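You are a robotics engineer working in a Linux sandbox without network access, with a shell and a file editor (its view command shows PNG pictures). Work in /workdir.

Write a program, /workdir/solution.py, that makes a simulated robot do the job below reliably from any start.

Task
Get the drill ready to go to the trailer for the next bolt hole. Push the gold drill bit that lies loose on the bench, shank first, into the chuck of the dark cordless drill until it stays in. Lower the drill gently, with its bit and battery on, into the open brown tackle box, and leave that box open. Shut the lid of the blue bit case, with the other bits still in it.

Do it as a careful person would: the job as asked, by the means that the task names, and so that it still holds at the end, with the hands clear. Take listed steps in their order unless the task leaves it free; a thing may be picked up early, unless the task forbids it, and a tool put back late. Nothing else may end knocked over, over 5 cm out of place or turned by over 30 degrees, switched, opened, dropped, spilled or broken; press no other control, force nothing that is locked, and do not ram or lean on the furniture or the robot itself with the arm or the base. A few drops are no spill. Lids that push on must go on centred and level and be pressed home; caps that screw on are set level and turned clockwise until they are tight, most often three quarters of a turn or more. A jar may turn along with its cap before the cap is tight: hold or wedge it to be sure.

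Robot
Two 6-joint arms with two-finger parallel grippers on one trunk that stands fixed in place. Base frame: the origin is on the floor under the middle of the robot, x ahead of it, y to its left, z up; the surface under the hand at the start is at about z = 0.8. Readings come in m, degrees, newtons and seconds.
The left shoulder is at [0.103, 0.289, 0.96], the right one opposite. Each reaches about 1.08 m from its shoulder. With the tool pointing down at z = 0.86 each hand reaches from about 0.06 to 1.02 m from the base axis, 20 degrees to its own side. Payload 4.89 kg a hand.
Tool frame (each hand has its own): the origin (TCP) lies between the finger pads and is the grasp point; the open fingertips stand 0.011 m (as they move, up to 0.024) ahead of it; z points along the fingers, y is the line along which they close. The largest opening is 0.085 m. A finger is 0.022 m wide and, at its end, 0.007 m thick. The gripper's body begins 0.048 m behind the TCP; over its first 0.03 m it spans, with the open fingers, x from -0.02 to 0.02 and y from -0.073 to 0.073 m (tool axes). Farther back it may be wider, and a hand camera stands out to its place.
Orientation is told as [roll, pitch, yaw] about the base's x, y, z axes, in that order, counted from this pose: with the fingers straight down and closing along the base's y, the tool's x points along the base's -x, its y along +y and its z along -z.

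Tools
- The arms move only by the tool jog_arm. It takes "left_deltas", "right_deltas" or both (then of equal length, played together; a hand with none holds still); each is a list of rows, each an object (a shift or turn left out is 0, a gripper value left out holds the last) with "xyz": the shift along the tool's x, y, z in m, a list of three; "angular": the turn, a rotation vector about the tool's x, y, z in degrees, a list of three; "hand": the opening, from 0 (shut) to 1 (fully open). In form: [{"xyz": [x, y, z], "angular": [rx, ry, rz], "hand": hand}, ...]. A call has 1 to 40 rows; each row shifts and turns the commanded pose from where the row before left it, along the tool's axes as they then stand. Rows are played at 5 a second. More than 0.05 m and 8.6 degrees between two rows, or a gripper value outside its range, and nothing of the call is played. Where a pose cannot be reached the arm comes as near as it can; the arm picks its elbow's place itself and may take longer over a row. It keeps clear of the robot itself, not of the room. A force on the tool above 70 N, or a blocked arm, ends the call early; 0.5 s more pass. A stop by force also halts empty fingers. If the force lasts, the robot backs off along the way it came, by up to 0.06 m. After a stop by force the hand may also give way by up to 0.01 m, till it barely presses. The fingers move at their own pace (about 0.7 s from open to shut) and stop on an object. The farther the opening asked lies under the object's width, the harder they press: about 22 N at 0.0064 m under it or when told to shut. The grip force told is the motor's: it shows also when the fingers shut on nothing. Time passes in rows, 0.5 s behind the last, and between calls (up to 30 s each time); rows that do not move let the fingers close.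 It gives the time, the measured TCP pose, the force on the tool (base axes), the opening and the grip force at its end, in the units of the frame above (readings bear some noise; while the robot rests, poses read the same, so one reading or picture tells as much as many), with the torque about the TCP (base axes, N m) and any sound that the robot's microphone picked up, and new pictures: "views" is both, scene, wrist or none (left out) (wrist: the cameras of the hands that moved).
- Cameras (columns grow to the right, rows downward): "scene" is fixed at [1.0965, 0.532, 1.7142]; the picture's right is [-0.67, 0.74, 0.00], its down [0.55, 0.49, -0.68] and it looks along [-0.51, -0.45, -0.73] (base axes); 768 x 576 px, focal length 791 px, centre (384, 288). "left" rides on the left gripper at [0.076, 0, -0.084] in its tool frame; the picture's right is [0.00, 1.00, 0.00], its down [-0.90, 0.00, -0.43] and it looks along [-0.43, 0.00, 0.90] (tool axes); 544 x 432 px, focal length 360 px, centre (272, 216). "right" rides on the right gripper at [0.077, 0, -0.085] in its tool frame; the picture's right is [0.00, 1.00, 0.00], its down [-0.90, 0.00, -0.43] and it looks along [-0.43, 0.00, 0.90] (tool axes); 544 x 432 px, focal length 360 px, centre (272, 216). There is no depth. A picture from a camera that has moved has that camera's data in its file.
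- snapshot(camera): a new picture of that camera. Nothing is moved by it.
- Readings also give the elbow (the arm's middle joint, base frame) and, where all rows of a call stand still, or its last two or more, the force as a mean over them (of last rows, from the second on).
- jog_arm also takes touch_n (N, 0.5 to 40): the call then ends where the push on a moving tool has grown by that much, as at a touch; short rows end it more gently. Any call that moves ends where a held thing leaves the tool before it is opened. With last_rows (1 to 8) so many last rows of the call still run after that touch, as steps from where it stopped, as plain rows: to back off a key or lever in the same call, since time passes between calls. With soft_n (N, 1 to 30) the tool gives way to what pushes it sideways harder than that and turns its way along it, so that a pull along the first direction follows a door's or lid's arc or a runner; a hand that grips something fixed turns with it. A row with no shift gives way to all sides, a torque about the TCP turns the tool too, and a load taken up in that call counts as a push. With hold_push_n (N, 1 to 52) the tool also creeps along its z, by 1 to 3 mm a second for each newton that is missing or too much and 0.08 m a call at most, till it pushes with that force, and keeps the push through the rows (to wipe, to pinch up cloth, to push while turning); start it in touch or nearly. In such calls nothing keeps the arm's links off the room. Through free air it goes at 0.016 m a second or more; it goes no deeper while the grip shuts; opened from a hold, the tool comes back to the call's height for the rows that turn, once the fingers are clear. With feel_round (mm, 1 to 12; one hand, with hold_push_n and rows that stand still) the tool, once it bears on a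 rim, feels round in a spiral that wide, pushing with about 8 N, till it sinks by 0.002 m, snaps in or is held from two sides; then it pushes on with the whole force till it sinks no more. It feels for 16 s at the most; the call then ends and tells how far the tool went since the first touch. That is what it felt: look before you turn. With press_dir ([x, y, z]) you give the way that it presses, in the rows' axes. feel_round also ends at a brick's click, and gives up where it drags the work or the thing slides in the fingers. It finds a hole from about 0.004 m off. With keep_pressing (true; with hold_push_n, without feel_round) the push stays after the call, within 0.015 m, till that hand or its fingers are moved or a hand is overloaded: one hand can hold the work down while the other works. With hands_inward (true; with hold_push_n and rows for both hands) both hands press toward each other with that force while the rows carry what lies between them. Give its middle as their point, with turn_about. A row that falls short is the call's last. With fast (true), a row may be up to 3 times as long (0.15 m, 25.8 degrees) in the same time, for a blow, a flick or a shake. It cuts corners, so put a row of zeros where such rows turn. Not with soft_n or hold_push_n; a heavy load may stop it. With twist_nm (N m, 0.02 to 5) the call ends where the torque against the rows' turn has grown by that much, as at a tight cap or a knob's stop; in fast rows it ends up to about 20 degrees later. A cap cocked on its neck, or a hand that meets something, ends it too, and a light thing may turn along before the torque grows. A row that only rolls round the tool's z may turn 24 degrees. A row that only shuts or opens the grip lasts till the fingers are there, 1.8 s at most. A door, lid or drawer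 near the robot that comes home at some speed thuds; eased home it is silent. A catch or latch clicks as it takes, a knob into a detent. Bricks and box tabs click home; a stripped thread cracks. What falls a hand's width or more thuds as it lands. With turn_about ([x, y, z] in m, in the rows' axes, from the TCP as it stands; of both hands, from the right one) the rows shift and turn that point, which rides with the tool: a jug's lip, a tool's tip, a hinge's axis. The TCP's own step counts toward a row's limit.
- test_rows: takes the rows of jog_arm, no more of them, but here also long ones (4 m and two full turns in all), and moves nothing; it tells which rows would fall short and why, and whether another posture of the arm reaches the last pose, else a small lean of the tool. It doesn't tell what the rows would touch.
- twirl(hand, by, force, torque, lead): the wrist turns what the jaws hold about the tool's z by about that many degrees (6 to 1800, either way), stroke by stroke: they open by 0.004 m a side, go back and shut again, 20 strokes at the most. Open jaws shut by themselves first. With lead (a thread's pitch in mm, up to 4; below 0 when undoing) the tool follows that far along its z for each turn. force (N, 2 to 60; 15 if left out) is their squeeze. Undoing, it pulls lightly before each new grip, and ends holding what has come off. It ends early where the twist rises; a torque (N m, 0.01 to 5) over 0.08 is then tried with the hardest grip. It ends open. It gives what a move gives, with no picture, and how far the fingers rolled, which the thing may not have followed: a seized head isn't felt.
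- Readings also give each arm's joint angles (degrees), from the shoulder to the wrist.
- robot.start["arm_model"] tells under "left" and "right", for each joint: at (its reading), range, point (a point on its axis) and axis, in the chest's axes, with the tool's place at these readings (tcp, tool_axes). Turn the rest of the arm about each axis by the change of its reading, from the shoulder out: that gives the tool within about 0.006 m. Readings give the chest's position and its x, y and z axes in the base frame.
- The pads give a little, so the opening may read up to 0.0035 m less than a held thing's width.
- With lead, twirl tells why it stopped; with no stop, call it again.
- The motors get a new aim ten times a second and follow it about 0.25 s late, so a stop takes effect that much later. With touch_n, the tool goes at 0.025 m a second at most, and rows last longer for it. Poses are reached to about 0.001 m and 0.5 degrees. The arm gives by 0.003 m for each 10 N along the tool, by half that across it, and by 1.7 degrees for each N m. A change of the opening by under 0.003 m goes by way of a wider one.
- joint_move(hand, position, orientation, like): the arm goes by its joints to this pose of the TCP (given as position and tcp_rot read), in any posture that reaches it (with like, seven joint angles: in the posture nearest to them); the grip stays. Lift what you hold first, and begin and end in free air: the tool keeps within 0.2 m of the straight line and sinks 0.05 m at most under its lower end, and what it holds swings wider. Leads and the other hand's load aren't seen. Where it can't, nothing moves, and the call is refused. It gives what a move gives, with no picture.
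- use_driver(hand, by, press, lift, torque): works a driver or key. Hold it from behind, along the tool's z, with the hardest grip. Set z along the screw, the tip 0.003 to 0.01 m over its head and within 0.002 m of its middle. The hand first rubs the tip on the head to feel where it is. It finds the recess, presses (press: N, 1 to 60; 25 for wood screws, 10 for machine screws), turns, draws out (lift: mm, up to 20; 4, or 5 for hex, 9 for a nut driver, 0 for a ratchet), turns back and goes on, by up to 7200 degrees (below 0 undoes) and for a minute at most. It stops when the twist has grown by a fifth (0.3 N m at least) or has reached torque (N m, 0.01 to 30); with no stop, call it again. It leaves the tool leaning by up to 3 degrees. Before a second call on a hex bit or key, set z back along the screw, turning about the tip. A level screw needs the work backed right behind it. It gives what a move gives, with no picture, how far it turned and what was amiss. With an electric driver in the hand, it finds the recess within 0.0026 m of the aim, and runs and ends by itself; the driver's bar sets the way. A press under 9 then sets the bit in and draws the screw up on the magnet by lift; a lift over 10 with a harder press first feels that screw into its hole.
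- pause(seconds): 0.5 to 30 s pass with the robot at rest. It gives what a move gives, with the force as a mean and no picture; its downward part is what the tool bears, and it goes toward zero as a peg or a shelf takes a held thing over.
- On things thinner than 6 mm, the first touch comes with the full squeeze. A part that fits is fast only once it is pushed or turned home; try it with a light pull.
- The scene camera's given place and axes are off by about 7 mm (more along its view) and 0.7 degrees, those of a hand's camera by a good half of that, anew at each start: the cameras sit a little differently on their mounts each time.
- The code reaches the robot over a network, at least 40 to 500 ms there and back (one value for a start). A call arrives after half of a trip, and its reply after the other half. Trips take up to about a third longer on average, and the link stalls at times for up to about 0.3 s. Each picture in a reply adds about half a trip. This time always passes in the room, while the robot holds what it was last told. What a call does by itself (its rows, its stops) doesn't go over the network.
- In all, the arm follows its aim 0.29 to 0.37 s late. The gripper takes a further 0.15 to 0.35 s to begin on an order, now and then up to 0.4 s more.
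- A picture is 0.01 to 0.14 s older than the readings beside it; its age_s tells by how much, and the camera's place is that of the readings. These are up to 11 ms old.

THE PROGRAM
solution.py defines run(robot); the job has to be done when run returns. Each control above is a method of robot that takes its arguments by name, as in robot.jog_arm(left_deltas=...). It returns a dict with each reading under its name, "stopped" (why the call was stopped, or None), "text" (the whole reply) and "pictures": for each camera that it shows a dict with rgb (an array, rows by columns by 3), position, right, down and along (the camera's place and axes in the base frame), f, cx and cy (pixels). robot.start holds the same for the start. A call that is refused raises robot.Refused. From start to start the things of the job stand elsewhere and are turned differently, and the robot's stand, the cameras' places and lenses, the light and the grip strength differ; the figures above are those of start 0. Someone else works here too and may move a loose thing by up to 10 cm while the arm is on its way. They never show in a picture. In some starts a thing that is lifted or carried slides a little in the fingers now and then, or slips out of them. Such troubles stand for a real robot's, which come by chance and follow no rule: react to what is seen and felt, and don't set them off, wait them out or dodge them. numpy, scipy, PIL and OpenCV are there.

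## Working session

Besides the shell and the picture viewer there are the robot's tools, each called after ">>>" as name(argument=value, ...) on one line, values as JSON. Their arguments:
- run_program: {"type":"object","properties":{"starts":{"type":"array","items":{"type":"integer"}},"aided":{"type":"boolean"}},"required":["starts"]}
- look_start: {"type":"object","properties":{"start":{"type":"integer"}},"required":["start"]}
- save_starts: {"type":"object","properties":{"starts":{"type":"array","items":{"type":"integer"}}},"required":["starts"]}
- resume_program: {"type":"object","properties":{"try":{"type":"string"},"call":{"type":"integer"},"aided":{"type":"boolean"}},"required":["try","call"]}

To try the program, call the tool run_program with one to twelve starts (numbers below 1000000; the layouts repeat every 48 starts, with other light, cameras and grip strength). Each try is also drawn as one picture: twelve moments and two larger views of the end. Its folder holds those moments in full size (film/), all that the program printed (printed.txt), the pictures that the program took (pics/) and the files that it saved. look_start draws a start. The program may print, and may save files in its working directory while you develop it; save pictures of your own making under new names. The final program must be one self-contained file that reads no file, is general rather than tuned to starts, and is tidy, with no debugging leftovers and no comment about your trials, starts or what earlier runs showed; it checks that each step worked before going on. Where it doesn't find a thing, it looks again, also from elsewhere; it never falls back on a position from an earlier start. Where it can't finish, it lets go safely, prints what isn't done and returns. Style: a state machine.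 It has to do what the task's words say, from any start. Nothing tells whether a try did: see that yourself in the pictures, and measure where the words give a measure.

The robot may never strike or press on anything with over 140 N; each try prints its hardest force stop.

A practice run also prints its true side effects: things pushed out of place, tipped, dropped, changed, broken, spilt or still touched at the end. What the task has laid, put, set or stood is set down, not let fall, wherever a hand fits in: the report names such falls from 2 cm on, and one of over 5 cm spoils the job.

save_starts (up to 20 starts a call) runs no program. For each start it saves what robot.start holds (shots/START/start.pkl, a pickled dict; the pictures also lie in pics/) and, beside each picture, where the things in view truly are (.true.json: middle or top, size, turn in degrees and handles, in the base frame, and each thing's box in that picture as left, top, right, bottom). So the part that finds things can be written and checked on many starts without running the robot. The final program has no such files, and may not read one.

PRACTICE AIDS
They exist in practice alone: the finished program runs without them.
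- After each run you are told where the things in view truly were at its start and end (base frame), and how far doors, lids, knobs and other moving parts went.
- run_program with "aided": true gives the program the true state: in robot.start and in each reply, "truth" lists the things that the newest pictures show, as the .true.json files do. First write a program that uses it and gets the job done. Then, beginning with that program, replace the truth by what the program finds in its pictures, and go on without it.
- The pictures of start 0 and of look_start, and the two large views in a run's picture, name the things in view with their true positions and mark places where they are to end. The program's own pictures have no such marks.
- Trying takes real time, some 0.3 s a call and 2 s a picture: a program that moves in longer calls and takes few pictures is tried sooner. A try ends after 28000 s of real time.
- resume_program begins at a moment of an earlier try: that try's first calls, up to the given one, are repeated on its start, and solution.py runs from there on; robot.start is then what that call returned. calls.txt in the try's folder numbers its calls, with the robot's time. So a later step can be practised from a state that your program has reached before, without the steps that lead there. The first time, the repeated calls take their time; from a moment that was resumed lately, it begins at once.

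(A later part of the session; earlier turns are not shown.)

```bash
cd /workdir; ls; wc -l src/*.py; cat tools/mk.sh; cat src/a_geometry.py src/b_arm.py
```

```text
pics
runs
shots
solution.py
src
start0
tmp
tools
   118 src/a_geometry.py
    86 src/b_arm.py
   111 src/c_things.py
   150 src/d_plan.py
   100 src/e_driver.py
   234 src/f_views.py
   306 src/g_find.py
   299 src/h_tasks.py
   244 src/i_lookout.py
   363 src/j_job.py
  2011 total
#!/bin/bash
# "mk.sh dev" builds the program with the logging harness, "mk.sh" the plain one
cd /workdir
python - "$1" <<'PY'
import glob,sys,re,ast
src='\n\n'.join(open(f).read().rstrip('\n')+'\n' for f in sorted(glob.glob('src/[a-z]_*.py')))
if sys.argv[1]=='dev':
    job=src[src.index('class Job('):]
    names=[n for n in re.findall(r'    def (\w+)\(self\):',job) if re.search(r'self\.%s\b(?!\()'%n,job)]
    src+='\nSTATES=%r\n'%names+open('tools/dev2.py').read()
ast.parse(src); open('solution.py','w').write(src)
PY
import functools
import itertools
from dataclasses import dataclass, replace

import cv2
import numpy as np
from scipy.ndimage import binary_dilation, map_coordinates
from scipy.optimize import least_squares
from scipy.spatial import ConvexHull
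from scipy.spatial.transform import Rotation

# ======================================================================================
# Geometry: poses are 4 x 4 matrices, lengths are in metres and angles in degrees.
# ======================================================================================

EX, EY, EZ = np.eye(3)
HANDS = ("left", "right")


def unit(v):
    v = np.asarray(v, float)
    return v / np.maximum(np.linalg.norm(v, axis=-1, keepdims=True), 1e-12)


def pose(position=(0, 0, 0), rotation=np.eye(3)):
    position, rotation = np.asarray(position, float), np.asarray(rotation, float)
    out = np.zeros(np.broadcast_shapes(position.shape[:-1], rotation.shape[:-2]) + (4, 4))
    out[..., :3, :3], out[..., :3, 3], out[..., 3, 3] = rotation, position, 1
    return out


def turn(axis, degrees, about=(0, 0, 0)):
    """The pose that turns space about an axis through a point."""
    vector = unit(axis) * np.radians(np.asarray(degrees, float))[..., None]
    rotation = Rotation.from_rotvec(vector.reshape(-1, 3)).as_matrix()
    rotation = rotation.reshape(vector.shape + (3,))
    return pose(about - rotation @ np.asarray(about, float), rotation)


def aimed(position, z, x):
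    """The pose at a position whose z is given and whose x comes nearest to the given x."""
    z = unit(z)
    x = unit(x - z * np.sum(x * z, axis=-1, keepdims=True))
    return pose(position, np.stack(np.broadcast_arrays(x, np.cross(z, x), z), axis=-1))


def placed(place):
    """The pose of an (x, y, yaw) on the floor plan."""
    place = np.asarray(place, float)
    return pose(place * (1, 1, 0), turn(EZ, place[..., 2])[..., :3, :3])


def nudge(values):
    """The pose of a shift followed by a rotation vector."""
    return pose(values[:3], Rotation.from_rotvec(values[3:], degrees=True).as_matrix())


def inverse(poses):
    back = np.swapaxes(poses[..., :3, :3], -1, -2)
    return pose(-(back @ poses[..., :3, 3:])[..., 0], back)


def apply(poses, points):
    points = np.asarray(points, float)
    if points.ndim == 1:
        return poses[..., :3, :3] @ points + poses[..., :3, 3]
    return points @ np.swapaxes(poses[..., :3, :3], -1, -2) + poses[..., None, :3, 3]


def turn_between(a, b):
    """The rotation vector that leads from pose a to pose b, in the axes of a."""
    return Rotation.from_matrix(a[:3, :3].T @ b[:3, :3]).as_rotvec(degrees=True)


def gap(a, b):
    """The distance and the angle between two poses."""
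    return np.linalg.norm(a[:3, 3] - b[:3, 3]), np.linalg.norm(turn_between(a, b))


def line(a, b, step=0.01, angle=3.0):
    """Even steps from pose a (left out) to pose b."""
    distance, degrees = gap(a, b)
    count = max(1, int(np.ceil(max(distance / step, degrees / angle) - 1e-6)))
    share = np.arange(1, count + 1)[:, None] / count
    turns = Rotation.from_rotvec(share * turn_between(a, b), degrees=True).as_matrix()
    return pose(a[:3, 3] + share * (b[:3, 3] - a[:3, 3]), a[:3, :3] @ turns)


def beads(a, b, radius, count):
    """A row of spheres (x, y, z, radius) from a to b."""
    return np.column_stack([np.linspace(a, b, count), np.full(count, radius)])


def carried(spheres, frame):
    return np.column_stack([apply(frame, spheres[:, :3]), spheres[:, 3]])


def block(low, high, frame=np.eye(4), rounding=0.0):
    """A cuboid between two corners in a frame, as (pose of its middle, half sizes, rounding)."""
    low, high = np.asarray(low, float), np.asarray(high, float)
    return frame @ pose((low + high) / 2), np.abs(high - low) / 2, rounding


def rod(a, b, radius):
    """The capsule round the line from a to b, as a rounded cuboid."""
    along = np.subtract(b, a)
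    return block(np.full(3, -radius), radius + np.linalg.norm(along) * EZ,
                 aimed(a, along, np.array([0.31, 0.53, 0.79])), radius)


def moved(blocks, frame):
    return [(frame @ middle, half, rounding) for middle, half, rounding in blocks]


def grown(blocks, by):
    return [(middle, half + by, rounding + by) for middle, half, rounding in blocks]


# ======================================================================================
# The arms: kinematics, and the spheres that stand for their links and hands.
# ======================================================================================

SHOULDER = {"left": np.array([0.06, 0.42, 0.96]), "right": np.array([0.06, -0.42, 0.96])}
INWARD = {"left": -1.0, "right": 1.0}
UPPER_ARM, FOREARM, WRIST_ASIDE, WRIST_AHEAD, WRIST_TO_TCP = 0.425, 0.392, 0.134, 0.1, 0.2421
# The joints' ranges; the wrist's swing toward its own forearm ends sooner than the other way.
JOINT_LOW = {"left": np.array([-160, -88, 10, -60, 35, -172.0]), "right": np.array([-160, -88, 10, -60, 14, -172.0])}
JOINT_HIGH = {"left": np.array([160, 108, 156, 220, 166, 172.0]), "right": np.array([160, 108, 156, 220, 145, 172.0])}
TOOL_DOWN = np.diag([-1.0, 1.0, -1.0])
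FULL_OPENING = 0.085
PAD_HALF_WIDTH = 0.011
CAMERA_MOUNT = aimed((0.0769, 0, -0.08465), (-0.4297, 0, 0.9030), EY)
ARM_MARGIN, HAND_MARGIN = 0.008, 0.003
LINKS = ((0, 1, 0.056, 8), (1, 2, 0.062, 4), (3, 4, 0.041, 14), (5, 6, 0.043, 6),
         (7, 8, 0.043, 4), (9, 10, 0.042, 5))
LINK_RADII = np.concatenate([np.full(count, radius) for _, _, radius, count in LINKS])


def fingertip(opening):
    """How far the fingertips stand ahead of the TCP at an opening."""
    return 0.0244 - 0.0134 * (opening / FULL_OPENING) ** 2.6


def forward(hand, joints):
    """The tool's poses and the middles of the link spheres for rows of joint angles."""
    heading, lift, elbow, pitch, swing, roll = np.radians(joints).T[..., None]
    out = np.cos(heading) * EX + np.sin(heading) * EY
    left = np.cross(EZ, out)
    inward = INWARD[hand] * left
    upper = SHOULDER[hand] + UPPER_ARM * (np.sin(lift) * out + np.cos(lift) * EZ)
    fore = upper + FOREARM * (np.sin(lift + elbow) * out + np.cos(lift + elbow) * EZ)
    dip = lift + elbow - pitch
    ahead = np.cos(dip) * out - np.sin(dip) * EZ
    bend = fore + WRIST_ASIDE * inward
    wrist = bend + WRIST_AHEAD * ahead
    z = np.sin(swing) * np.cross(left, ahead) + np.cos(swing) * left
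    x = -np.cos(roll) * ahead - np.sin(roll) * np.cross(ahead, z)
    ends = (SHOULDER[hand] + 0.138 * inward, upper + 0.138 * inward, upper, upper + 0.007 * inward,
            fore + 0.007 * inward, fore - 0.015 * inward, bend, bend - 0.015 * ahead, wrist,
            wrist - 0.02 * z, wrist + 0.085 * z)
    links = [np.linspace(ends[a], ends[b], count, axis=1) for a, b, _, count in LINKS]
    return aimed(wrist + WRIST_TO_TCP * z, z, x), np.concatenate(links, axis=1)


def joints_for(hand, tools):
    """Joint angles for rows of tool poses; NaN where a pose is out of reach."""
    x, z = tools[:, :3, 0], tools[:, :3, 2]
    wrist = tools[:, :3, 3] - WRIST_TO_TCP * z - SHOULDER[hand]
    with np.errstate(invalid="ignore"):
        reach = np.sqrt(wrist[:, 0] ** 2 + wrist[:, 1] ** 2 - WRIST_ASIDE ** 2)
        heading = np.arctan2(wrist[:, 1], wrist[:, 0]) - np.arctan2(INWARD[hand] * WRIST_ASIDE, reach)
        out = np.cos(heading)[:, None] * EX + np.sin(heading)[:, None] * EY
        dip = np.arctan2(-np.sum(z * out, 1), -z[:, 2])
        swing = np.arccos(np.sum(z * np.cross(EZ, out), 1))
        far, high = reach - WRIST_AHEAD * np.cos(dip), wrist[:, 2] + WRIST_AHEAD * np.sin(dip)
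        elbow = np.arccos((far ** 2 + high ** 2 - UPPER_ARM ** 2 - FOREARM ** 2)
                          / (2 * UPPER_ARM * FOREARM))
    lift = np.arctan2(far, high) - np.arctan2(FOREARM * np.sin(elbow), UPPER_ARM + FOREARM * np.cos(elbow))
    ahead = np.cos(dip)[:, None] * out - np.sin(dip)[:, None] * EZ
    roll = np.arctan2(-np.sum(x * np.cross(ahead, z), 1), -np.sum(x * ahead, 1))
    return np.degrees(np.column_stack([heading, lift, elbow, lift + elbow - dip, swing, roll]))


def hand_spheres(opening):
    """The gripper and its camera as spheres in the tool frame, margins included."""
    tip, half = fingertip(opening), opening / 2
    body = [beads((0, 0, -0.160), (0, 0, -0.128), 0.040, 2),
            beads((0, -0.020, -0.068), (0, 0.020, -0.068), 0.020, 3),
            beads((0, -0.028, -0.094), (0, 0.028, -0.094), 0.020, 3),
            beads((0.026, 0, -0.112), (0.054, 0, -0.116), 0.013, 2),
            [(0.084, 0, -0.098, 0.021)]]
    fingers = []
    for side in (-1, 1):
        body.append(beads((-0.043, side * 0.009, -0.091), (-0.043, side * 0.009, -0.109), 0.013, 2))
        body.append(beads((0, side * (half + 0.020), tip - 0.053),
                          (0, side * (0.050 + 0.2 * half), -0.061 - 0.5 * half), 0.017, 3))
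        for x in (-0.007, 0, 0.007):
            fingers.append([(x, side * (half + 0.004), tip - 0.004, 0.004)])
        for x in (-0.0055, 0.0055):
            fingers.append(beads((x, side * (half + 0.0065), tip - 0.012),
                                 (x, side * (half + 0.008), tip - 0.036), 0.0065, 3))
    return np.vstack([np.vstack(body) + (0, 0, 0, HAND_MARGIN), *fingers])
```

```bash
cd /workdir; cat src/j_job.py
```

```text
# ======================================================================================
# The job as a state machine: each state is a method that returns the next one.
# ======================================================================================

MOST_SETBACKS, MOST_STEPS = 14, 120
SHUT_ANGLE = 4.0
DRILL_WEIGHT = 13.0
GIVE = 0.0002  # about how far the arm yields to a newton
PROBES = [apply(turn(EZ, angle), radius * EX) for radius, step in ((0, 360), (0.003, 60), (0.0056, 30))
          for angle in range(0, 360, step)]
LEANING_TIP = np.array([0, -0.004, BIT_LENGTH - CHUCK_DEPTH + 0.001])  # of a bit that is loose in the chuck
BACKWARDS = pose(np.outer(np.arange(6) * -0.01, EZ))


class Job(Lookout):
    def __init__(self, robot):
        super().__init__(robot)
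        self.setbacks, self.way_out = 0, {hand: [] for hand in HANDS}
        self.take = self.leave = self.bit_plan = None
        self.fumbled = self.snapped = self.fast = self.stowed = self.shut = False

    def run(self):
        state = self.get_ready
        for _ in range(MOST_STEPS):
            try:
                state = state()
            except Exception as trouble:
                print(f"Setback: {trouble}")
                self.setbacks += 1
                state = self.recover
            if state is None or self.setbacks > MOST_SETBACKS + 4:
                break
        self.finish()

    # ---- Getting the picture and deciding ----

    def get_ready(self):
        for hand in HANDS:
            self.lead(hand, [pose((SAFE_HEIGHT - self.tool(hand)[2, 3]) * EZ) @ self.tool(hand)], 1.0)
            self.grip(hand, FULL_OPENING)
        return self.survey

    def survey(self):
        """Finds all things anew, and with them how much of the job is done."""
        hands, self.stowed = self.free_hands(), False
        if self.scene is None:
            views = self.explore(LOOKOUTS[0] + LOOKOUTS[1 + self.setbacks % 2] * (self.setbacks > 0))
        else:
            views = self.look_round(hands, LOOKOUTS[0])
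        missing = set(self.locate_all(hands, views)) - {"bit"}
        if self.load is not None:
            return self.decide
        if missing:
            self.scene, self.setbacks = None, self.setbacks + 2
            raise Setback("not found: " + ", ".join(missing))
        self.scene = replace(self.scene, fitted=self.scene.bit is None and self.sees_bit_in_chuck(views))
        if self.fast and not self.scene.fitted:
            self.fast = False
            raise Setback("the bit is not seen in the chuck")
        self.stowed = self.fast and self.boxed("drill")
        return self.decide

    def decide(self):
        """Chooses the next step. What is still in a hand after a setback is first set down."""
        giving_up = self.setbacks >= MOST_SETBACKS
        if self.holds("bit"):
            return self.lay_bit_down
        if self.holds("drill"):
            self.leave = self.scene.best_leaving(self.take, self.fumbled or giving_up)
            return self.carry_drill
        self.park(*HANDS)
        if giving_up or (self.stowed and self.shut):
            return None
        if self.stowed:
            return self.shut_case
        if self.scene.fitted and not self.fast and self.scene.drill.rest == ON_BACK:
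            return self.retake_bit
        self.setbacks += 4 * (self.scene.bit is None and not self.scene.fitted)
        move = self.scene.best_move()
        if move is not None:
            self.take, self.leave = move
            return self.take_drill
        self.bit_plan = self.scene.best_bit_grasp()[1] if self.scene.drill.rest == ON_BACK else None
        if self.bit_plan is None:
            raise Setback("no way to go on was found")
        return self.pick_bit

    def recover(self):
        """Sees whether the load is still held and backs out of where the trouble was. Later plans avoid
        that place, until trouble with both hands parked shows that no other plan is left."""
        if self.load is not None:
            self.force(self.load.hand)
            if self.opening(self.load.hand) < (0.02 if self.holds("drill") else 0.004):
                self.load = None
        if self.scene is not None:
            away = [(hand, self.tool(hand)) for hand in HANDS if gap(self.tool(hand), PARKED[hand])[0] > 0.05]
            self.scene = replace(self.scene, mishaps=(*self.scene.mishaps, *away) if away else ())
        for hand in HANDS:
            try:
                self.back_out(hand, touch_n=14)
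            finally:
                self.way_out[hand] = []
        return self.get_ready if self.scene is None else self.survey

    def enter(self, hand, track):
        """Goes down a track that leads away from a tight place, and keeps it as the way out."""
        self.way_out[hand] = track
        self.glide(hand, track[::-1])

    def back_out(self, hand, touch_n=8):
        if len(self.way_out[hand]):
            self.glide(hand, self.rest_of(hand, self.way_out[hand]), touch_n + DRILL_WEIGHT * self.holds("drill"))
        self.way_out[hand] = []

    # ---- The bit ----

    def pick_bit(self):
        hand, track = self.bit_plan
        planned = self.scene.bit
        self.grip(hand, BIT_OPENING)
        self.go(hand, track[-1])
        view = self.look(hand)
        self.check_scene(other_hand(hand), [view])
        for lowest in (1, 0):
            bit = refined(self.scene.bit, [view], self.hulls_but("bit"), reaches=(14, 8, 4, 3))
            self.note(shank_first(bit, [view], self.hulls_but("bit")))
            if bit.support < LEAST_SUPPORT or shift_between(self.scene.bit, planned) > 0.015:
                raise Setback("the bit does not lie as it was taken to")
            way = self.scene.bit.frame @ inverse(planned.frame) @ track
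            self.way_out[hand] = way
            self.glide(hand, way[:0:-1] if lowest else way[1::-1])
            self.settle(hand, way[lowest])
            view = self.look(hand) if lowest else None
        self.pinch_bit(hand, inverse(self.tool(hand)) @ self.scene.bit.frame)
        self.back_out(hand)
        return self.present_bit

    def pinch_bit(self, hand, held):
        """Shuts the fingers on the bit, which they centre between them."""
        self.grip(hand, 0)
        if not 0.005 < self.opening(hand) < 0.013:
            self.grip(hand, BIT_OPENING)
            raise Setback("the fingers missed the bit")
        self.load = Load(hand, "bit", pose(-held[1, 3] * EY) @ held)

    def lay_bit_down(self):
        """Puts the bit back on the bench, from where it can be taken with a known hold."""
        hand = self.load.hand
        self.park(other_hand(hand))
        track = self.scene.best_bit_place(hand, self.load.pose)
        if track is None:
            raise Setback("there is no place for the bit")
        self.go(hand, track[-1])
        self.enter(hand, track[1:])
        self.follow(hand, [pose(-0.002 * EZ) @ track[0]], step=0.002, touch_n=3)
        self.grip(hand, 0.013, BIT_OPENING)
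        self.load = None
        self.back_out(hand)
        return self.survey

    def present_bit(self):
        """Brings the bit's shank in front of the chuck."""
        hand, axis = self.load.hand, self.scene.drill.frame[:3, 2]
        self.park(other_hand(hand))
        cost, tool = self.scene.best_insertion(hand, self.load.pose, self.tool(hand))
        if not np.isfinite(cost):
            raise Setback("the chuck is out of reach")
        self.go(hand, pose(STAND_OFF * axis) @ tool)
        self.check_scene(other_hand(hand), [self.look(hand)])
        return self.insert_bit

    def find_chuck(self, idle):
        """The chuck's pose, from slanting views of its hole that lie far apart."""
        drill, views = self.scene.drill.frame, []

        def cost_of(rays):
            level = [unit(np.cross(ray, drill[:3, 2])) for ray in (rays, *[view.frame[:3, 2] for view in views])]
            return 25 * np.maximum(np.abs(rays @ drill[:3, 2] + 0.76) - 0.12, 0) + sum(5 * np.abs(level[0] @ old) for old in level[1:])

        for count in range(4):
            views += self.look_at(idle, drill[:3, 3], cost_of)
            chuck = centred_on_hole(drill, views)
            if count and chuck is not None:
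                return chuck
        raise Setback("the chuck's hole is not seen")

    def insert_bit(self):
        """Lowers the shank into the chuck; where it lands on the rim, it lifts it and tries a little beside."""
        hand = self.load.hand
        chuck = self.find_chuck(other_hand(hand))
        self.park(other_hand(hand))
        axis, clear, rim = chuck[:3, 2], 0.018, 0.0
        mouth = aimed(chuck[:3, 3], axis, self.load_frame()[:3, 0]) @ inverse(self.load.pose)
        self.enter(hand, raised(mouth, [clear, STAND_OFF], axis))
        for aside in PROBES:
            aim = pose(chuck[:3, :3] @ aside) @ mouth
            self.settle(hand, pose(clear * axis) @ aim)
            self.way_out[hand] = raised(aim, np.arange(-0.03, STAND_OFF, 0.01), axis)
            if not self.follow(hand, [pose(-(CHUCK_DEPTH + 0.008) * axis) @ aim], step=0.002, touch_n=3):
                raise Setback("the bit went past the chuck")
            self.push_in(hand, axis, 4.5, steps=25)
            height = (self.tool(hand) - aim)[:3, 3] @ axis
            if rim - height > CHUCK_DEPTH / 2:
                return self.press_bit
            rim = max(rim, height)
            clear = rim + 0.006
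            self.follow(hand, [pose((clear - height) * axis) @ self.tool(hand)], step=0.003)
        raise Setback("the bit missed the chuck's mouth")

    def push_in(self, hand, axis, newtons, steps):
        """Inches against an axis, giving way to side forces, up to a force or a snap; tells whether it snapped."""
        side = np.zeros(3)
        for _ in range(steps):
            force = self.inch(hand, -0.0012 * axis + GIVE * side)
            side = force - (force @ axis) * axis
            if "snap" in self.reading["text"] or force @ axis > newtons:
                break
        return "snap" in self.reading["text"]

    def retake_bit(self):
        """Takes hold of a bit that stands in the chuck but has not been tried there."""
        held = inverse(bit_grasps(BIT_RESTS[0])[0][0]) @ BIT_RESTS[0]
        loose = replace(self.scene, fitted=False)
        options = {hand: loose.best_insertion(hand, held, self.tool(hand)) for hand in HANDS}
        hand = min(HANDS, key=lambda hand: options[hand][0])
        track = pose(-CHUCK_DEPTH * loose.drill.frame[:3, 2]) @ options[hand][1] @ BACKWARDS
        self.grip(hand, BIT_OPENING)
        self.go(hand, track[-1])
        self.enter(hand, track)
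        self.pinch_bit(hand, held)
        self.scene = loose
        return self.press_bit

    def press_bit(self):
        """Pushes the bit home, unless it slides through the fingers first."""
        hand, axis = self.load.hand, self.scene.drill.frame[:3, 2]
        self.way_out[hand] = raised(self.tool(hand), np.arange(0, 0.07, 0.01), axis)
        self.snapped = self.push_in(hand, axis, 20, steps=8)
        return self.try_bit if self.snapped else self.press_tip

    def press_tip(self):
        """Lets go of the bit, presses on its tip with the side of the shut fingers and takes hold again."""
        hand, held, drill = self.load.hand, self.load.pose, self.scene.drill.frame
        holding, axis = self.tool(hand), drill[:3, 2]
        on_tip = pose(apply(drill, LEANING_TIP + PAD_HALF_WIDTH * EZ), holding[:3, :3]) @ pose(-0.006 * EZ)
        self.grip(hand, BIT_OPENING)
        self.load, track = None, line(holding, pose(0.02 * axis) @ on_tip)
        self.way_out[hand] = track
        self.glide(hand, track)
        self.grip(hand, 0)
        if not self.follow(hand, [pose(-0.006 * axis) @ on_tip], step=0.002, touch_n=3):
            raise Setback("the fingers missed the bit's tip")
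        self.snapped = self.push_in(hand, axis, 20, steps=12)
        self.follow(hand, track[-1:], step=0.003)
        self.grip(hand, BIT_OPENING)
        self.enter(hand, [holding, *track])
        self.pinch_bit(hand, held)
        return self.try_bit

    def try_bit(self):
        """Tries the bit with a light pull, a firmer one if no snap was heard, and lets go of it."""
        hand, axis = self.load.hand, self.scene.drill.frame[:3, 2]
        self.way_out[hand] = raised(self.tool(hand), np.arange(0, 0.07, 0.01), axis)
        deepest = self.tool(hand)[:3, 3]
        while self.inch(hand, 0.001 * axis) @ axis > (-1.8 if self.snapped else -3.5):
            if (self.tool(hand)[:3, 3] - deepest) @ axis > 0.006:
                raise Setback("the bit does not stay in the chuck")
        self.inch(hand, -0.001 * axis)
        self.grip(hand, BIT_OPENING)
        self.load, self.fast, self.scene = None, True, replace(self.scene, bit=None, fitted=True)
        self.way_out[hand] = self.tool(hand) @ BACKWARDS
        self.back_out(hand)
        return self.survey

    # ---- The drill ----

    def take_drill(self):
        hand, grip = self.take.hand, self.take.grip
        self.grip(hand, grip.opening)
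        self.go(hand, self.take.empty[-1])
        views = self.check_scene(other_hand(hand), [self.look(hand)])
        self.note(refined(self.scene.drill, views, self.hulls_but("drill"), reaches=(6, 4, 3), firmness=5))
        self.take = take = least([self.scene.hold(hand, grip, self.scene.drill), (50, self.take)])[1]
        self.enter(hand, take.empty)
        self.settle(hand, take.empty[0])
        self.grip(hand, 0)
        if abs(self.opening(hand) - grip.width) > 0.006:
            self.grip(hand, grip.opening)
            raise Setback("the fingers missed the drill's handle")
        self.load, self.way_out[hand], self.fumbled = Load(hand, "drill", inverse(grip.tool)), take.loaded, False
        self.back_out(hand)
        if self.force(hand)[2] > -0.6 * DRILL_WEIGHT:
            raise Setback("the drill did not come up")
        return self.carry_drill

    def carry_drill(self):
        """Brings the drill over its new place and makes sure that this is still free."""
        hand = self.load.hand
        self.park(other_hand(hand))
        self.go(hand, self.leave.loaded[-1])
        self.check_scene(other_hand(hand))
        return self.set_drill_down

    def set_drill_down(self):
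        """Lowers the drill until its weight is off the hand, and only then lets go."""
        hand, leave, self.fumbled = self.load.hand, self.leave, True
        self.enter(hand, leave.loaded[2:])
        self.way_out[hand] = leave.loaded
        self.follow(hand, [*leave.loaded[1::-1], pose(-0.012 * EZ) @ leave.loaded[0]], step=0.002, touch_n=5)
        if not any(self.inch(hand, -0.0012 * EZ)[2] > -1.5 for _ in range(35)):
            raise Setback("nothing took the drill's weight")
        self.grip(hand, *np.linspace(leave.grip.width + 0.002, leave.grip.opening, 5))
        self.load, self.way_out[hand] = None, leave.empty
        self.note(leave.drill)
        self.back_out(hand)
        return self.survey

    # ---- The case ----

    def shut_case(self):
        case = self.scene.case
        tracks, own = lid_tracks(case)
        costs = np.array([own + shortage(self.scene.space(hand, 0, skip=["case"], touched=case.blocks[:1])
                                         .room_at(tracks).min(axis=1)) for hand in HANDS])
        if not np.isfinite(costs.min()):
            raise Setback("the case's lid is out of reach")
        h, k = np.unravel_index(costs.argmin(), costs.shape)
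        hand, track = HANDS[h], tracks[k]
        self.grip(hand, 0)
        self.go(hand, track[0])
        self.check_scene(other_hand(hand), [self.look(hand)])
        self.enter(hand, track[2::-1])
        self.way_out[hand] = track[::-1]
        self.glide(hand, track[3:-1], touch_n=8)
        self.follow(hand, [pose(-0.006 * EZ) @ track[-1]], step=0.002, touch_n=5)
        height = self.tool(hand)[2, 3] - track[-1][2, 3]
        self.way_out[hand] = raised(self.tool(hand), [0, 0.04, 0.08])
        self.note(Thing("case", (*case.place[:3], 0.0)))
        self.back_out(hand)
        self.grip(hand, FULL_OPENING)
        following = self.survey()
        self.shut = abs(height) < 0.004 and abs(self.scene.case.place[3]) < SHUT_ANGLE
        if not self.shut:
            raise Setback("the case's lid is not shut")
        return following

    # ---- The end ----

    def finish(self):
        """Sets down, right where it is, what could not be put anywhere else, and tells how far the job got."""
        if self.load is not None:
            hand, start = self.load.hand, self.tool(self.load.hand)
            if self.follow(hand, [pose((BENCH_Z - start[2, 3]) * EZ) @ start], step=0.005, touch_n=8):
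                self.grip(hand, FULL_OPENING if self.holds("drill") else BIT_OPENING)
                self.follow(hand, [self.tool(hand) @ pose(-0.08 * EZ)], step=0.005, touch_n=8)
        done = {"put the bit into the chuck": self.fast, "lower the drill into the box": self.stowed,
                "shut the bit case": self.shut}
        undone = [step for step, is_done in done.items() if not is_done]
        print("Not done: " + "; ".join(undone) + "." if undone else "The job is done.")


def run(robot):
    Job(robot).run()
```

```bash
cd /workdir; cat src/c_things.py src/d_plan.py
```

```text
# ======================================================================================
# The things of the job: their sizes and shapes, each in its own frame. Blocks stand for them
# in planning; hulls (the corners of convex parts) stand for them in pictures.
# ======================================================================================

BENCH_Z = 0.8


def slab(low, high, rounding=0.0, frame=np.eye(4)):
    """The hull of a cuboid whose edges along z are rounded."""
    angles = np.radians(np.add.outer([0, 90, 180, 270], [0, 45, 90] if rounding else [45])).ravel()
    around = np.column_stack([np.cos(angles), np.sin(angles)])
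    quarter = np.repeat([(1, 1), (0, 1), (0, 0), (1, 0)], len(around) // 4, axis=0)
    rim = np.where(quarter, np.subtract(high[:2], rounding), np.add(low[:2], rounding)) + rounding * around
    return apply(frame, [(x, y, z) for z in (low[2], high[2]) for x, y in rim])


def spindle(*stations, y=0.0):
    """The hull of a round body along z, from its (z, radius) stations."""
    return np.array([(radius * np.cos(a), y + radius * np.sin(a), z)
                     for z, radius in stations for a in np.arange(12) * np.pi / 6])


def prism(half_width, *outline):
    """The hull of an outline in (y, z), drawn out to both sides along x."""
    return np.array([(x, y, z) for x in (-half_width, half_width) for y, z in outline])


# The bench's frame lies at the inner foot of its backboard's free end; x runs along that board.
BENCH_TOP = slab((0.0, -0.80, BENCH_Z), (1.3, 0.0, BENCH_Z))
BOARD_HULLS = [slab((0, 0, BENCH_Z), (1.3, 0.025, BENCH_Z + 0.15))]
BENCH_BLOCKS = [block((-0.3, -1.2, 0.6), (2, 0.3, BENCH_Z)),
                block((-0.005, -0.005, 0.6), (2, 0.03, BENCH_Z + 0.155)),
                block((0.70, -0.40, BENCH_Z), (0.88, -0.26, BENCH_Z + 0.28))]

# The box's frame lies under its middle; x points to its hinge.
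BOX_X, BOX_Y, BOX_WALL, BOX_FLOOR, BOX_RIM = 0.130, 0.150, 0.004, BENCH_Z + 0.004, BENCH_Z + 0.19
BOX_LID = pose((0.127, 0, BOX_RIM + 0.015)) @ turn(EY, 98)
BOX_HULLS = [slab((-0.129, -0.149, BENCH_Z), (0.129, 0.149, BOX_RIM), 0.018),
             slab((-0.260, -0.147, -0.012), (0.0, 0.147, -0.002), 0.008, BOX_LID)]
BOX_BLOCKS = [block((-BOX_X, -BOX_Y, BENCH_Z), (BOX_WALL - BOX_X, BOX_Y, BOX_RIM)),
              block((BOX_X - BOX_WALL, -BOX_Y, BENCH_Z), (BOX_X + 0.005, BOX_Y, BOX_RIM + 0.015)),
              block((-BOX_X, -BOX_Y, BENCH_Z), (BOX_X, BOX_WALL - BOX_Y, BOX_RIM)),
              block((-BOX_X, BOX_Y - BOX_WALL, BENCH_Z), (BOX_X, BOX_Y, BOX_RIM)),
              block((-0.282, -BOX_Y, -0.016), (0.004, BOX_Y, 0.004), BOX_LID),
              block((-0.145, -0.072, 0.0), (-0.112, 0.072, 0.048), BOX_LID)]

# The case's frame lies under the middle of its hinge; x points to its front.
CASE_HINGE, CASE_DEPTH, CASE_HALF = np.array([0, 0, BENCH_Z + 0.02]), 0.143, 0.085


def case_lid(angle):
    return pose(CASE_HINGE) @ turn(EY, -angle)


def case_hulls(angle):
    return [slab((0.003, -CASE_HALF, BENCH_Z), (CASE_DEPTH, CASE_HALF, BENCH_Z + 0.02), 0.014),
            slab((0.003, -CASE_HALF, 0.0), (CASE_DEPTH, CASE_HALF, 0.005), 0.010, case_lid(angle))]


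def case_blocks(angle):
    return [block((-0.005, -0.088, BENCH_Z), (0.17, 0.088, BENCH_Z + 0.025)),
            block((0.0, -0.088, -0.004), (0.160, 0.088, 0.010), case_lid(angle))]


# The drill's frame lies in the chuck's mouth: z points out of the chuck, y away from the battery.
DRILL_HULLS = [
    spindle((0.0, 0.012), (-0.010, 0.017)),
    spindle((-0.010, 0.018), (-0.018, 0.020), (-0.053, 0.020)),
    spindle((-0.053, 0.023), (-0.080, 0.026)),
    spindle((-0.080, 0.027), (-0.100, 0.029), (-0.170, 0.028), (-0.181, 0.020), y=0.001),
    slab((-0.017, -0.137, 0.020), (0.017, -0.091, 0.135), 0.016, turn(EX, 90)),
    prism(0.008, (-0.065, -0.090), (-0.065, -0.072), (-0.030, -0.066), (-0.030, -0.090)),
    prism(0.031, (-0.154, -0.124), (-0.154, -0.024), (-0.143, -0.027), (-0.135, -0.065), (-0.135, -0.124)),
    prism(0.037, (-0.205, -0.116), (-0.205, 0.001), (-0.180, 0.001), (-0.154, -0.027), (-0.154, -0.116))]
DRILL_BLOCKS = [
    block((-0.016, -0.016, -0.030), (0.016, 0.016, 0.0), rounding=0.008),
    block((-0.021, -0.021, -0.075), (0.021, 0.021, -0.008), rounding=0.015),
    block((-0.027, -0.027, -0.100), (0.027, 0.027, -0.052), rounding=0.015),
    block((-0.029, -0.030, -0.182), (0.029, 0.036, -0.080), rounding=0.015),
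    block((-0.014, -0.040, -0.090), (0.014, -0.025, -0.058)),
    block((-0.031, -0.037, -0.106), (0.031, -0.027, -0.092)),
    block((-0.008, -0.066, -0.090), (0.008, -0.040, -0.070)),
    block((-0.031, -0.154, -0.125), (0.031, -0.131, -0.055)),
    block((-0.031, -0.154, -0.055), (0.031, -0.138, -0.024)),
    block((-0.037, -0.205, -0.116), (0.037, -0.154, -0.027)),
    block((-0.037, -0.205, -0.030), (0.037, -0.180, 0.001)),
    block((-0.037, -0.037, -0.020), (0.037, 0.0, 0.002), pose((0, -0.155, -0.026)) @ turn(EX, -45))]
DRILL_HANDLE = block((-0.0215, -0.140, -0.138), (0.0215, -0.020, -0.072), rounding=0.010)
DRILL_SPHERES = np.vstack(
    [beads((0, 0, -0.016), (0, 0, -0.060), 0.021, 3), beads((0, 0.002, -0.085), (0, 0.002, -0.157), 0.031, 5),
     beads((0, -0.045, -0.114), (0, -0.130, -0.114), 0.024, 4)]
    + [beads((x, *a), (x, *b), 0.012, count) for x in (-0.029, 0.029) for a, b, count in
       (((-0.197, -0.108), (-0.197, -0.007), 8), ((-0.182, -0.007), (-0.146, -0.034), 3),
        ((-0.172, -0.108), (-0.144, -0.116), 2))])
# The ways in which the drill can lie: on its back with the chuck up, on either side, or on its battery.
ON_BACK, UPRIGHT = 0, 3
DRILL_RESTS = [pose((0, 0, BENCH_Z + 0.176)) @ turn(EX, 18.9),
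               *[pose((0, 0, BENCH_Z + 0.028)) @ turn(EY, side * 90) @ turn(EZ, -side * 3.3) for side in (-1, 1)],
               pose((0, 0, BENCH_Z + 0.205)) @ turn(EX, 90)]

# The bit's frame lies in the end of its shank; z points to its tip.
BIT_LENGTH, BIT_RADIUS, CHUCK_DEPTH = 0.116, 0.0045, 0.022
BIT_HULL = spindle((0, BIT_RADIUS), (BIT_LENGTH - 0.003, BIT_RADIUS), (BIT_LENGTH, 0.001))
BIT_BLOCK = rod((0, 0, 0), BIT_LENGTH * EZ, BIT_RADIUS)
BIT_SPHERES = beads(0.004 * EZ, (BIT_LENGTH - 0.004) * EZ, BIT_RADIUS + 0.002, 10)
SEATED = pose((0, 0, -CHUCK_DEPTH))
# The loose bit lies on the bench, or in the box if it has fallen there.
BIT_RESTS = [pose((-BIT_LENGTH / 2, 0, floor + BIT_RADIUS)) @ turn(EY, 90) for floor in (BENCH_Z, BOX_FLOOR)]


# ======================================================================================
# Planning: clearance among cuboids, and paths through joint space.
# ======================================================================================

STAND = [block((-0.13, -0.56, 0.70), (0.17, 0.56, 0.80)), block((-0.13, -0.04, 0.8), (-0.05, 0.04, 2.0))]
JOINT_SWEEP = np.array([1.0, 1.0, 0.8, 0.5, 0.4, 0.2])


def arm_blocks(hand, tool):
    """An arm at rest as cuboids; the last of them holds its fingers."""
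    links = forward(hand, joints_for(hand, tool[None]))[1][0]
    ends = np.cumsum([0] + [count for *_, count in LINKS])
    blocks = [rod(links[a], links[b - 1], LINK_RADII[a]) for a, b in zip(ends[:-1], ends[1:])]
    return blocks + [block((-0.056, -0.045, -0.16), (0.04, 0.045, -0.075), tool),
                     block((0.04, -0.025, -0.13), (0.107, 0.025, -0.075), tool),
                     block((-0.021, -0.075, -0.11), (0.021, 0.075, -0.048), tool),
                     block((-0.021, -0.075, -0.048), (0.021, 0.075, 0.025), tool)]


def sphere_gaps(middles, radii, blocks):
    """For each row of spheres, the least gap to each cuboid that is anywhere near."""
    low, high = middles.min(axis=(0, 1)), middles.max(axis=(0, 1))
    middles, gaps = middles.astype(np.float32), [np.ones(len(middles))]
    for frame, half, rounding in blocks:
        axes = frame[:3, :3]
        if np.all(np.abs(((low + high) / 2 - frame[:3, 3]) @ axes) < half + (high - low) / 2 @ np.abs(axes) + 0.11):
            over = np.abs((middles - frame[:3, 3].astype(np.float32)) @ axes.astype(np.float32))
            over -= (half - rounding).astype(np.float32)
            inside = np.minimum(np.maximum(np.maximum(over[..., 0], over[..., 1]), over[..., 2]), 0)
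            np.maximum(over, 0, out=over)
            distance = np.sqrt(np.einsum("...i,...i", over, over)) + inside
            gaps.append((distance - radii).min(axis=1) - rounding)
    return np.column_stack(gaps)


class Space:
    """One arm among obstacles. `load` is what it holds, as spheres in the tool frame;
    `touched` are obstacles that the fingers and the load, but nothing else, may meet;
    `mishaps` are tool poses where something went wrong, and count as tight places, then as closed ones."""

    def __init__(self, hand, blocks, opening, load=(), touched=(), mishaps=()):
        self.hand, self.blocks, self.touched = hand, list(blocks) + STAND, list(touched)
        self.low, self.high = JOINT_LOW[hand], JOINT_HIGH[hand]
        self.mishaps = joints_for(hand, np.reshape(mishaps, (-1, 4, 4)))
        self.spheres = hand_spheres(opening)
        self.bulky = np.nonzero(self.spheres[:, 2] < -0.03)[0]
        self.outer = np.arange(0, len(self.spheres), 5)
        self.load = np.arange(len(self.spheres), len(self.spheres) + len(load))
        self.spheres = np.vstack([self.spheres, *load])

    def gaps(self, joints):
        """For rows of joint angles: the gaps beyond the margins to the obstacles, to the arm itself
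        and to the joints' limits; -1 where out of range."""
        slack = 0.0015 * np.minimum(joints - self.low, self.high - joints)
        valid = np.all(slack >= 0, axis=1)
        if not valid.any():
            return np.full((len(joints), 1), -1.0)
        tools, links = forward(self.hand, joints[valid])
        spots, radii = apply(tools, self.spheres[:, :3]), self.spheres[:, 3]
        own = [(np.linalg.norm(spots[:, part, None] - links[:, None, reach], axis=-1)
                - radii[part, None] - LINK_RADII[reach]).min(axis=(1, 2), initial=1) - margin
               for part, reach, margin in ((self.outer, slice(0, 24, 2), 0.020), (self.load, slice(0, 35, 2), 0.003))]
        repeats = np.all(np.abs(joints[valid, None] - self.mishaps) * JOINT_SWEEP < 6, axis=2).sum(axis=1)
        gaps = np.column_stack([sphere_gaps(links[:, 3:], LINK_RADII[3:] + ARM_MARGIN, self.blocks + self.touched),
                                sphere_gaps(spots, radii, self.blocks),
                                sphere_gaps(spots[:, self.bulky], radii[self.bulky], self.touched),
                                *own, slack[valid], 0.08 * 0.25 ** repeats - 0.002])
        out = np.full((len(joints), gaps.shape[1]), -1.0)
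        out[valid] = gaps
        return out

    def room(self, joints):
        return np.concatenate([self.gaps(joints[k:k + 400]).min(axis=1) for k in range(0, len(joints), 400)] or [[]])

    def room_at(self, tools):
        """The clearance at tool poses, in an array of any shape."""
        return self.room(joints_for(self.hand, tools.reshape(-1, 4, 4))).reshape(tools.shape[:-2])

    def escape(self, start, way, distance):
        """Tool poses that lead from a pose along a direction, swerving and tilting to keep some
        room, and the least room that they leave; they end early where none is left."""
        aside = np.vstack([np.zeros(3), *[k * aimed(EZ, way, np.array([1, 0.1, 0]))[:3, :2].T for k in (1, -1)]])
        shifts = pose(0.01 * unit(way) + 0.004 * aside)[:, None]
        tilts = np.array([np.eye(4)] + [turn(axis, k) for axis in np.eye(3) for k in (1.8, -1.8)])
        effort = np.add.outer(np.arange(5) > 0, 1.5 * (np.arange(7) > 0)).ravel() * 4e-6
        track, least = [start], float(self.room_at(start))
        while len(track) <= distance / 0.01 and least >= 0:
            options = (shifts @ track[-1] @ tilts).reshape(-1, 4, 4)
            gaps = self.gaps(joints_for(self.hand, options))
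            best = np.argmin((np.maximum(0.018 - gaps, 0) ** 2 + np.maximum(0.004 - gaps, 0) * 0.05).sum(axis=1) + effort)
            track.append(options[best])
            least = min(least, gaps[best].min())
        return np.array(track), least

    def path(self, start, goal, wanted=0.03):
        """Tool poses that lead from one pose to another with as much room as can be had."""
        ends = joints_for(self.hand, np.array([start, goal]))
        ends[0] = np.clip(ends[0], self.low, self.high)
        at_ends = self.room(ends)
        if np.isnan(ends).any() or at_ends[1] < 0:
            return None
        for least in (wanted, wanted / 3, 0.0):
            def free(a, b):
                joints = self.between(a, b)
                away = np.abs((joints[:, None] - ends) * JOINT_SWEEP).max(axis=2)
                return self.room(joints) >= np.minimum(least, (at_ends - 0.002 + 0.0012 * away).min(axis=1))
            corners = self.search(ends, free)
            if corners is not None:
                joints = np.vstack([self.between(a, b) for a, b in zip(corners[:-1], corners[1:])])
                return forward(self.hand, joints)[0]
        return None

    @staticmethod
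    def between(a, b):
        count = int(np.abs((b - a) * JOINT_SWEEP).max() / 1.0) + 1
        return np.linspace(a, b, count + 1)[1:]

    def search(self, ends, free):
        """Grows a tree from either end until they join, then cuts the corners."""
        if free(*ends).all():
            return ends
        random = np.random.default_rng(0)
        low = np.maximum(self.low, ends.min(axis=0) - (30, 45, 35, 35, 35, 40))
        high = np.minimum(self.high, ends.max(axis=0) + (30, 10, 30, 35, 35, 40))
        trees = [[[ends[0]]], [[ends[1]]]]

        def grow(tree, target):
            branch = min(tree, key=lambda b: np.abs((b[-1] - target) * JOINT_SWEEP).sum())
            clear = free(branch[-1], target)
            reached = len(clear) if clear.all() else int(np.argmin(clear)) - 2
            if reached > 0:
                tree.append(branch + [self.between(branch[-1], target)[reached - 1]])
            return reached > 0, clear.all()

        for attempt in range(300):
            one, other = trees[attempt % 2], trees[1 - attempt % 2]
            if grow(one, random.uniform(low, high))[0] and grow(other, one[-1][-1])[1]:
                corners = trees[0][-1] + trees[1][-1][-2::-1]
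                break
        else:
            return None
        for _ in range(40):
            if len(corners) > 2:
                i, j = np.sort(random.choice(len(corners) - 1, 2, replace=False))
                a, b = (corners[k] + random.uniform() * (corners[k + 1] - corners[k]) for k in (i, j))
                if free(a, b).all():
                    corners = corners[:i + 1] + [a, b] + corners[j + 1:]
        return corners
```

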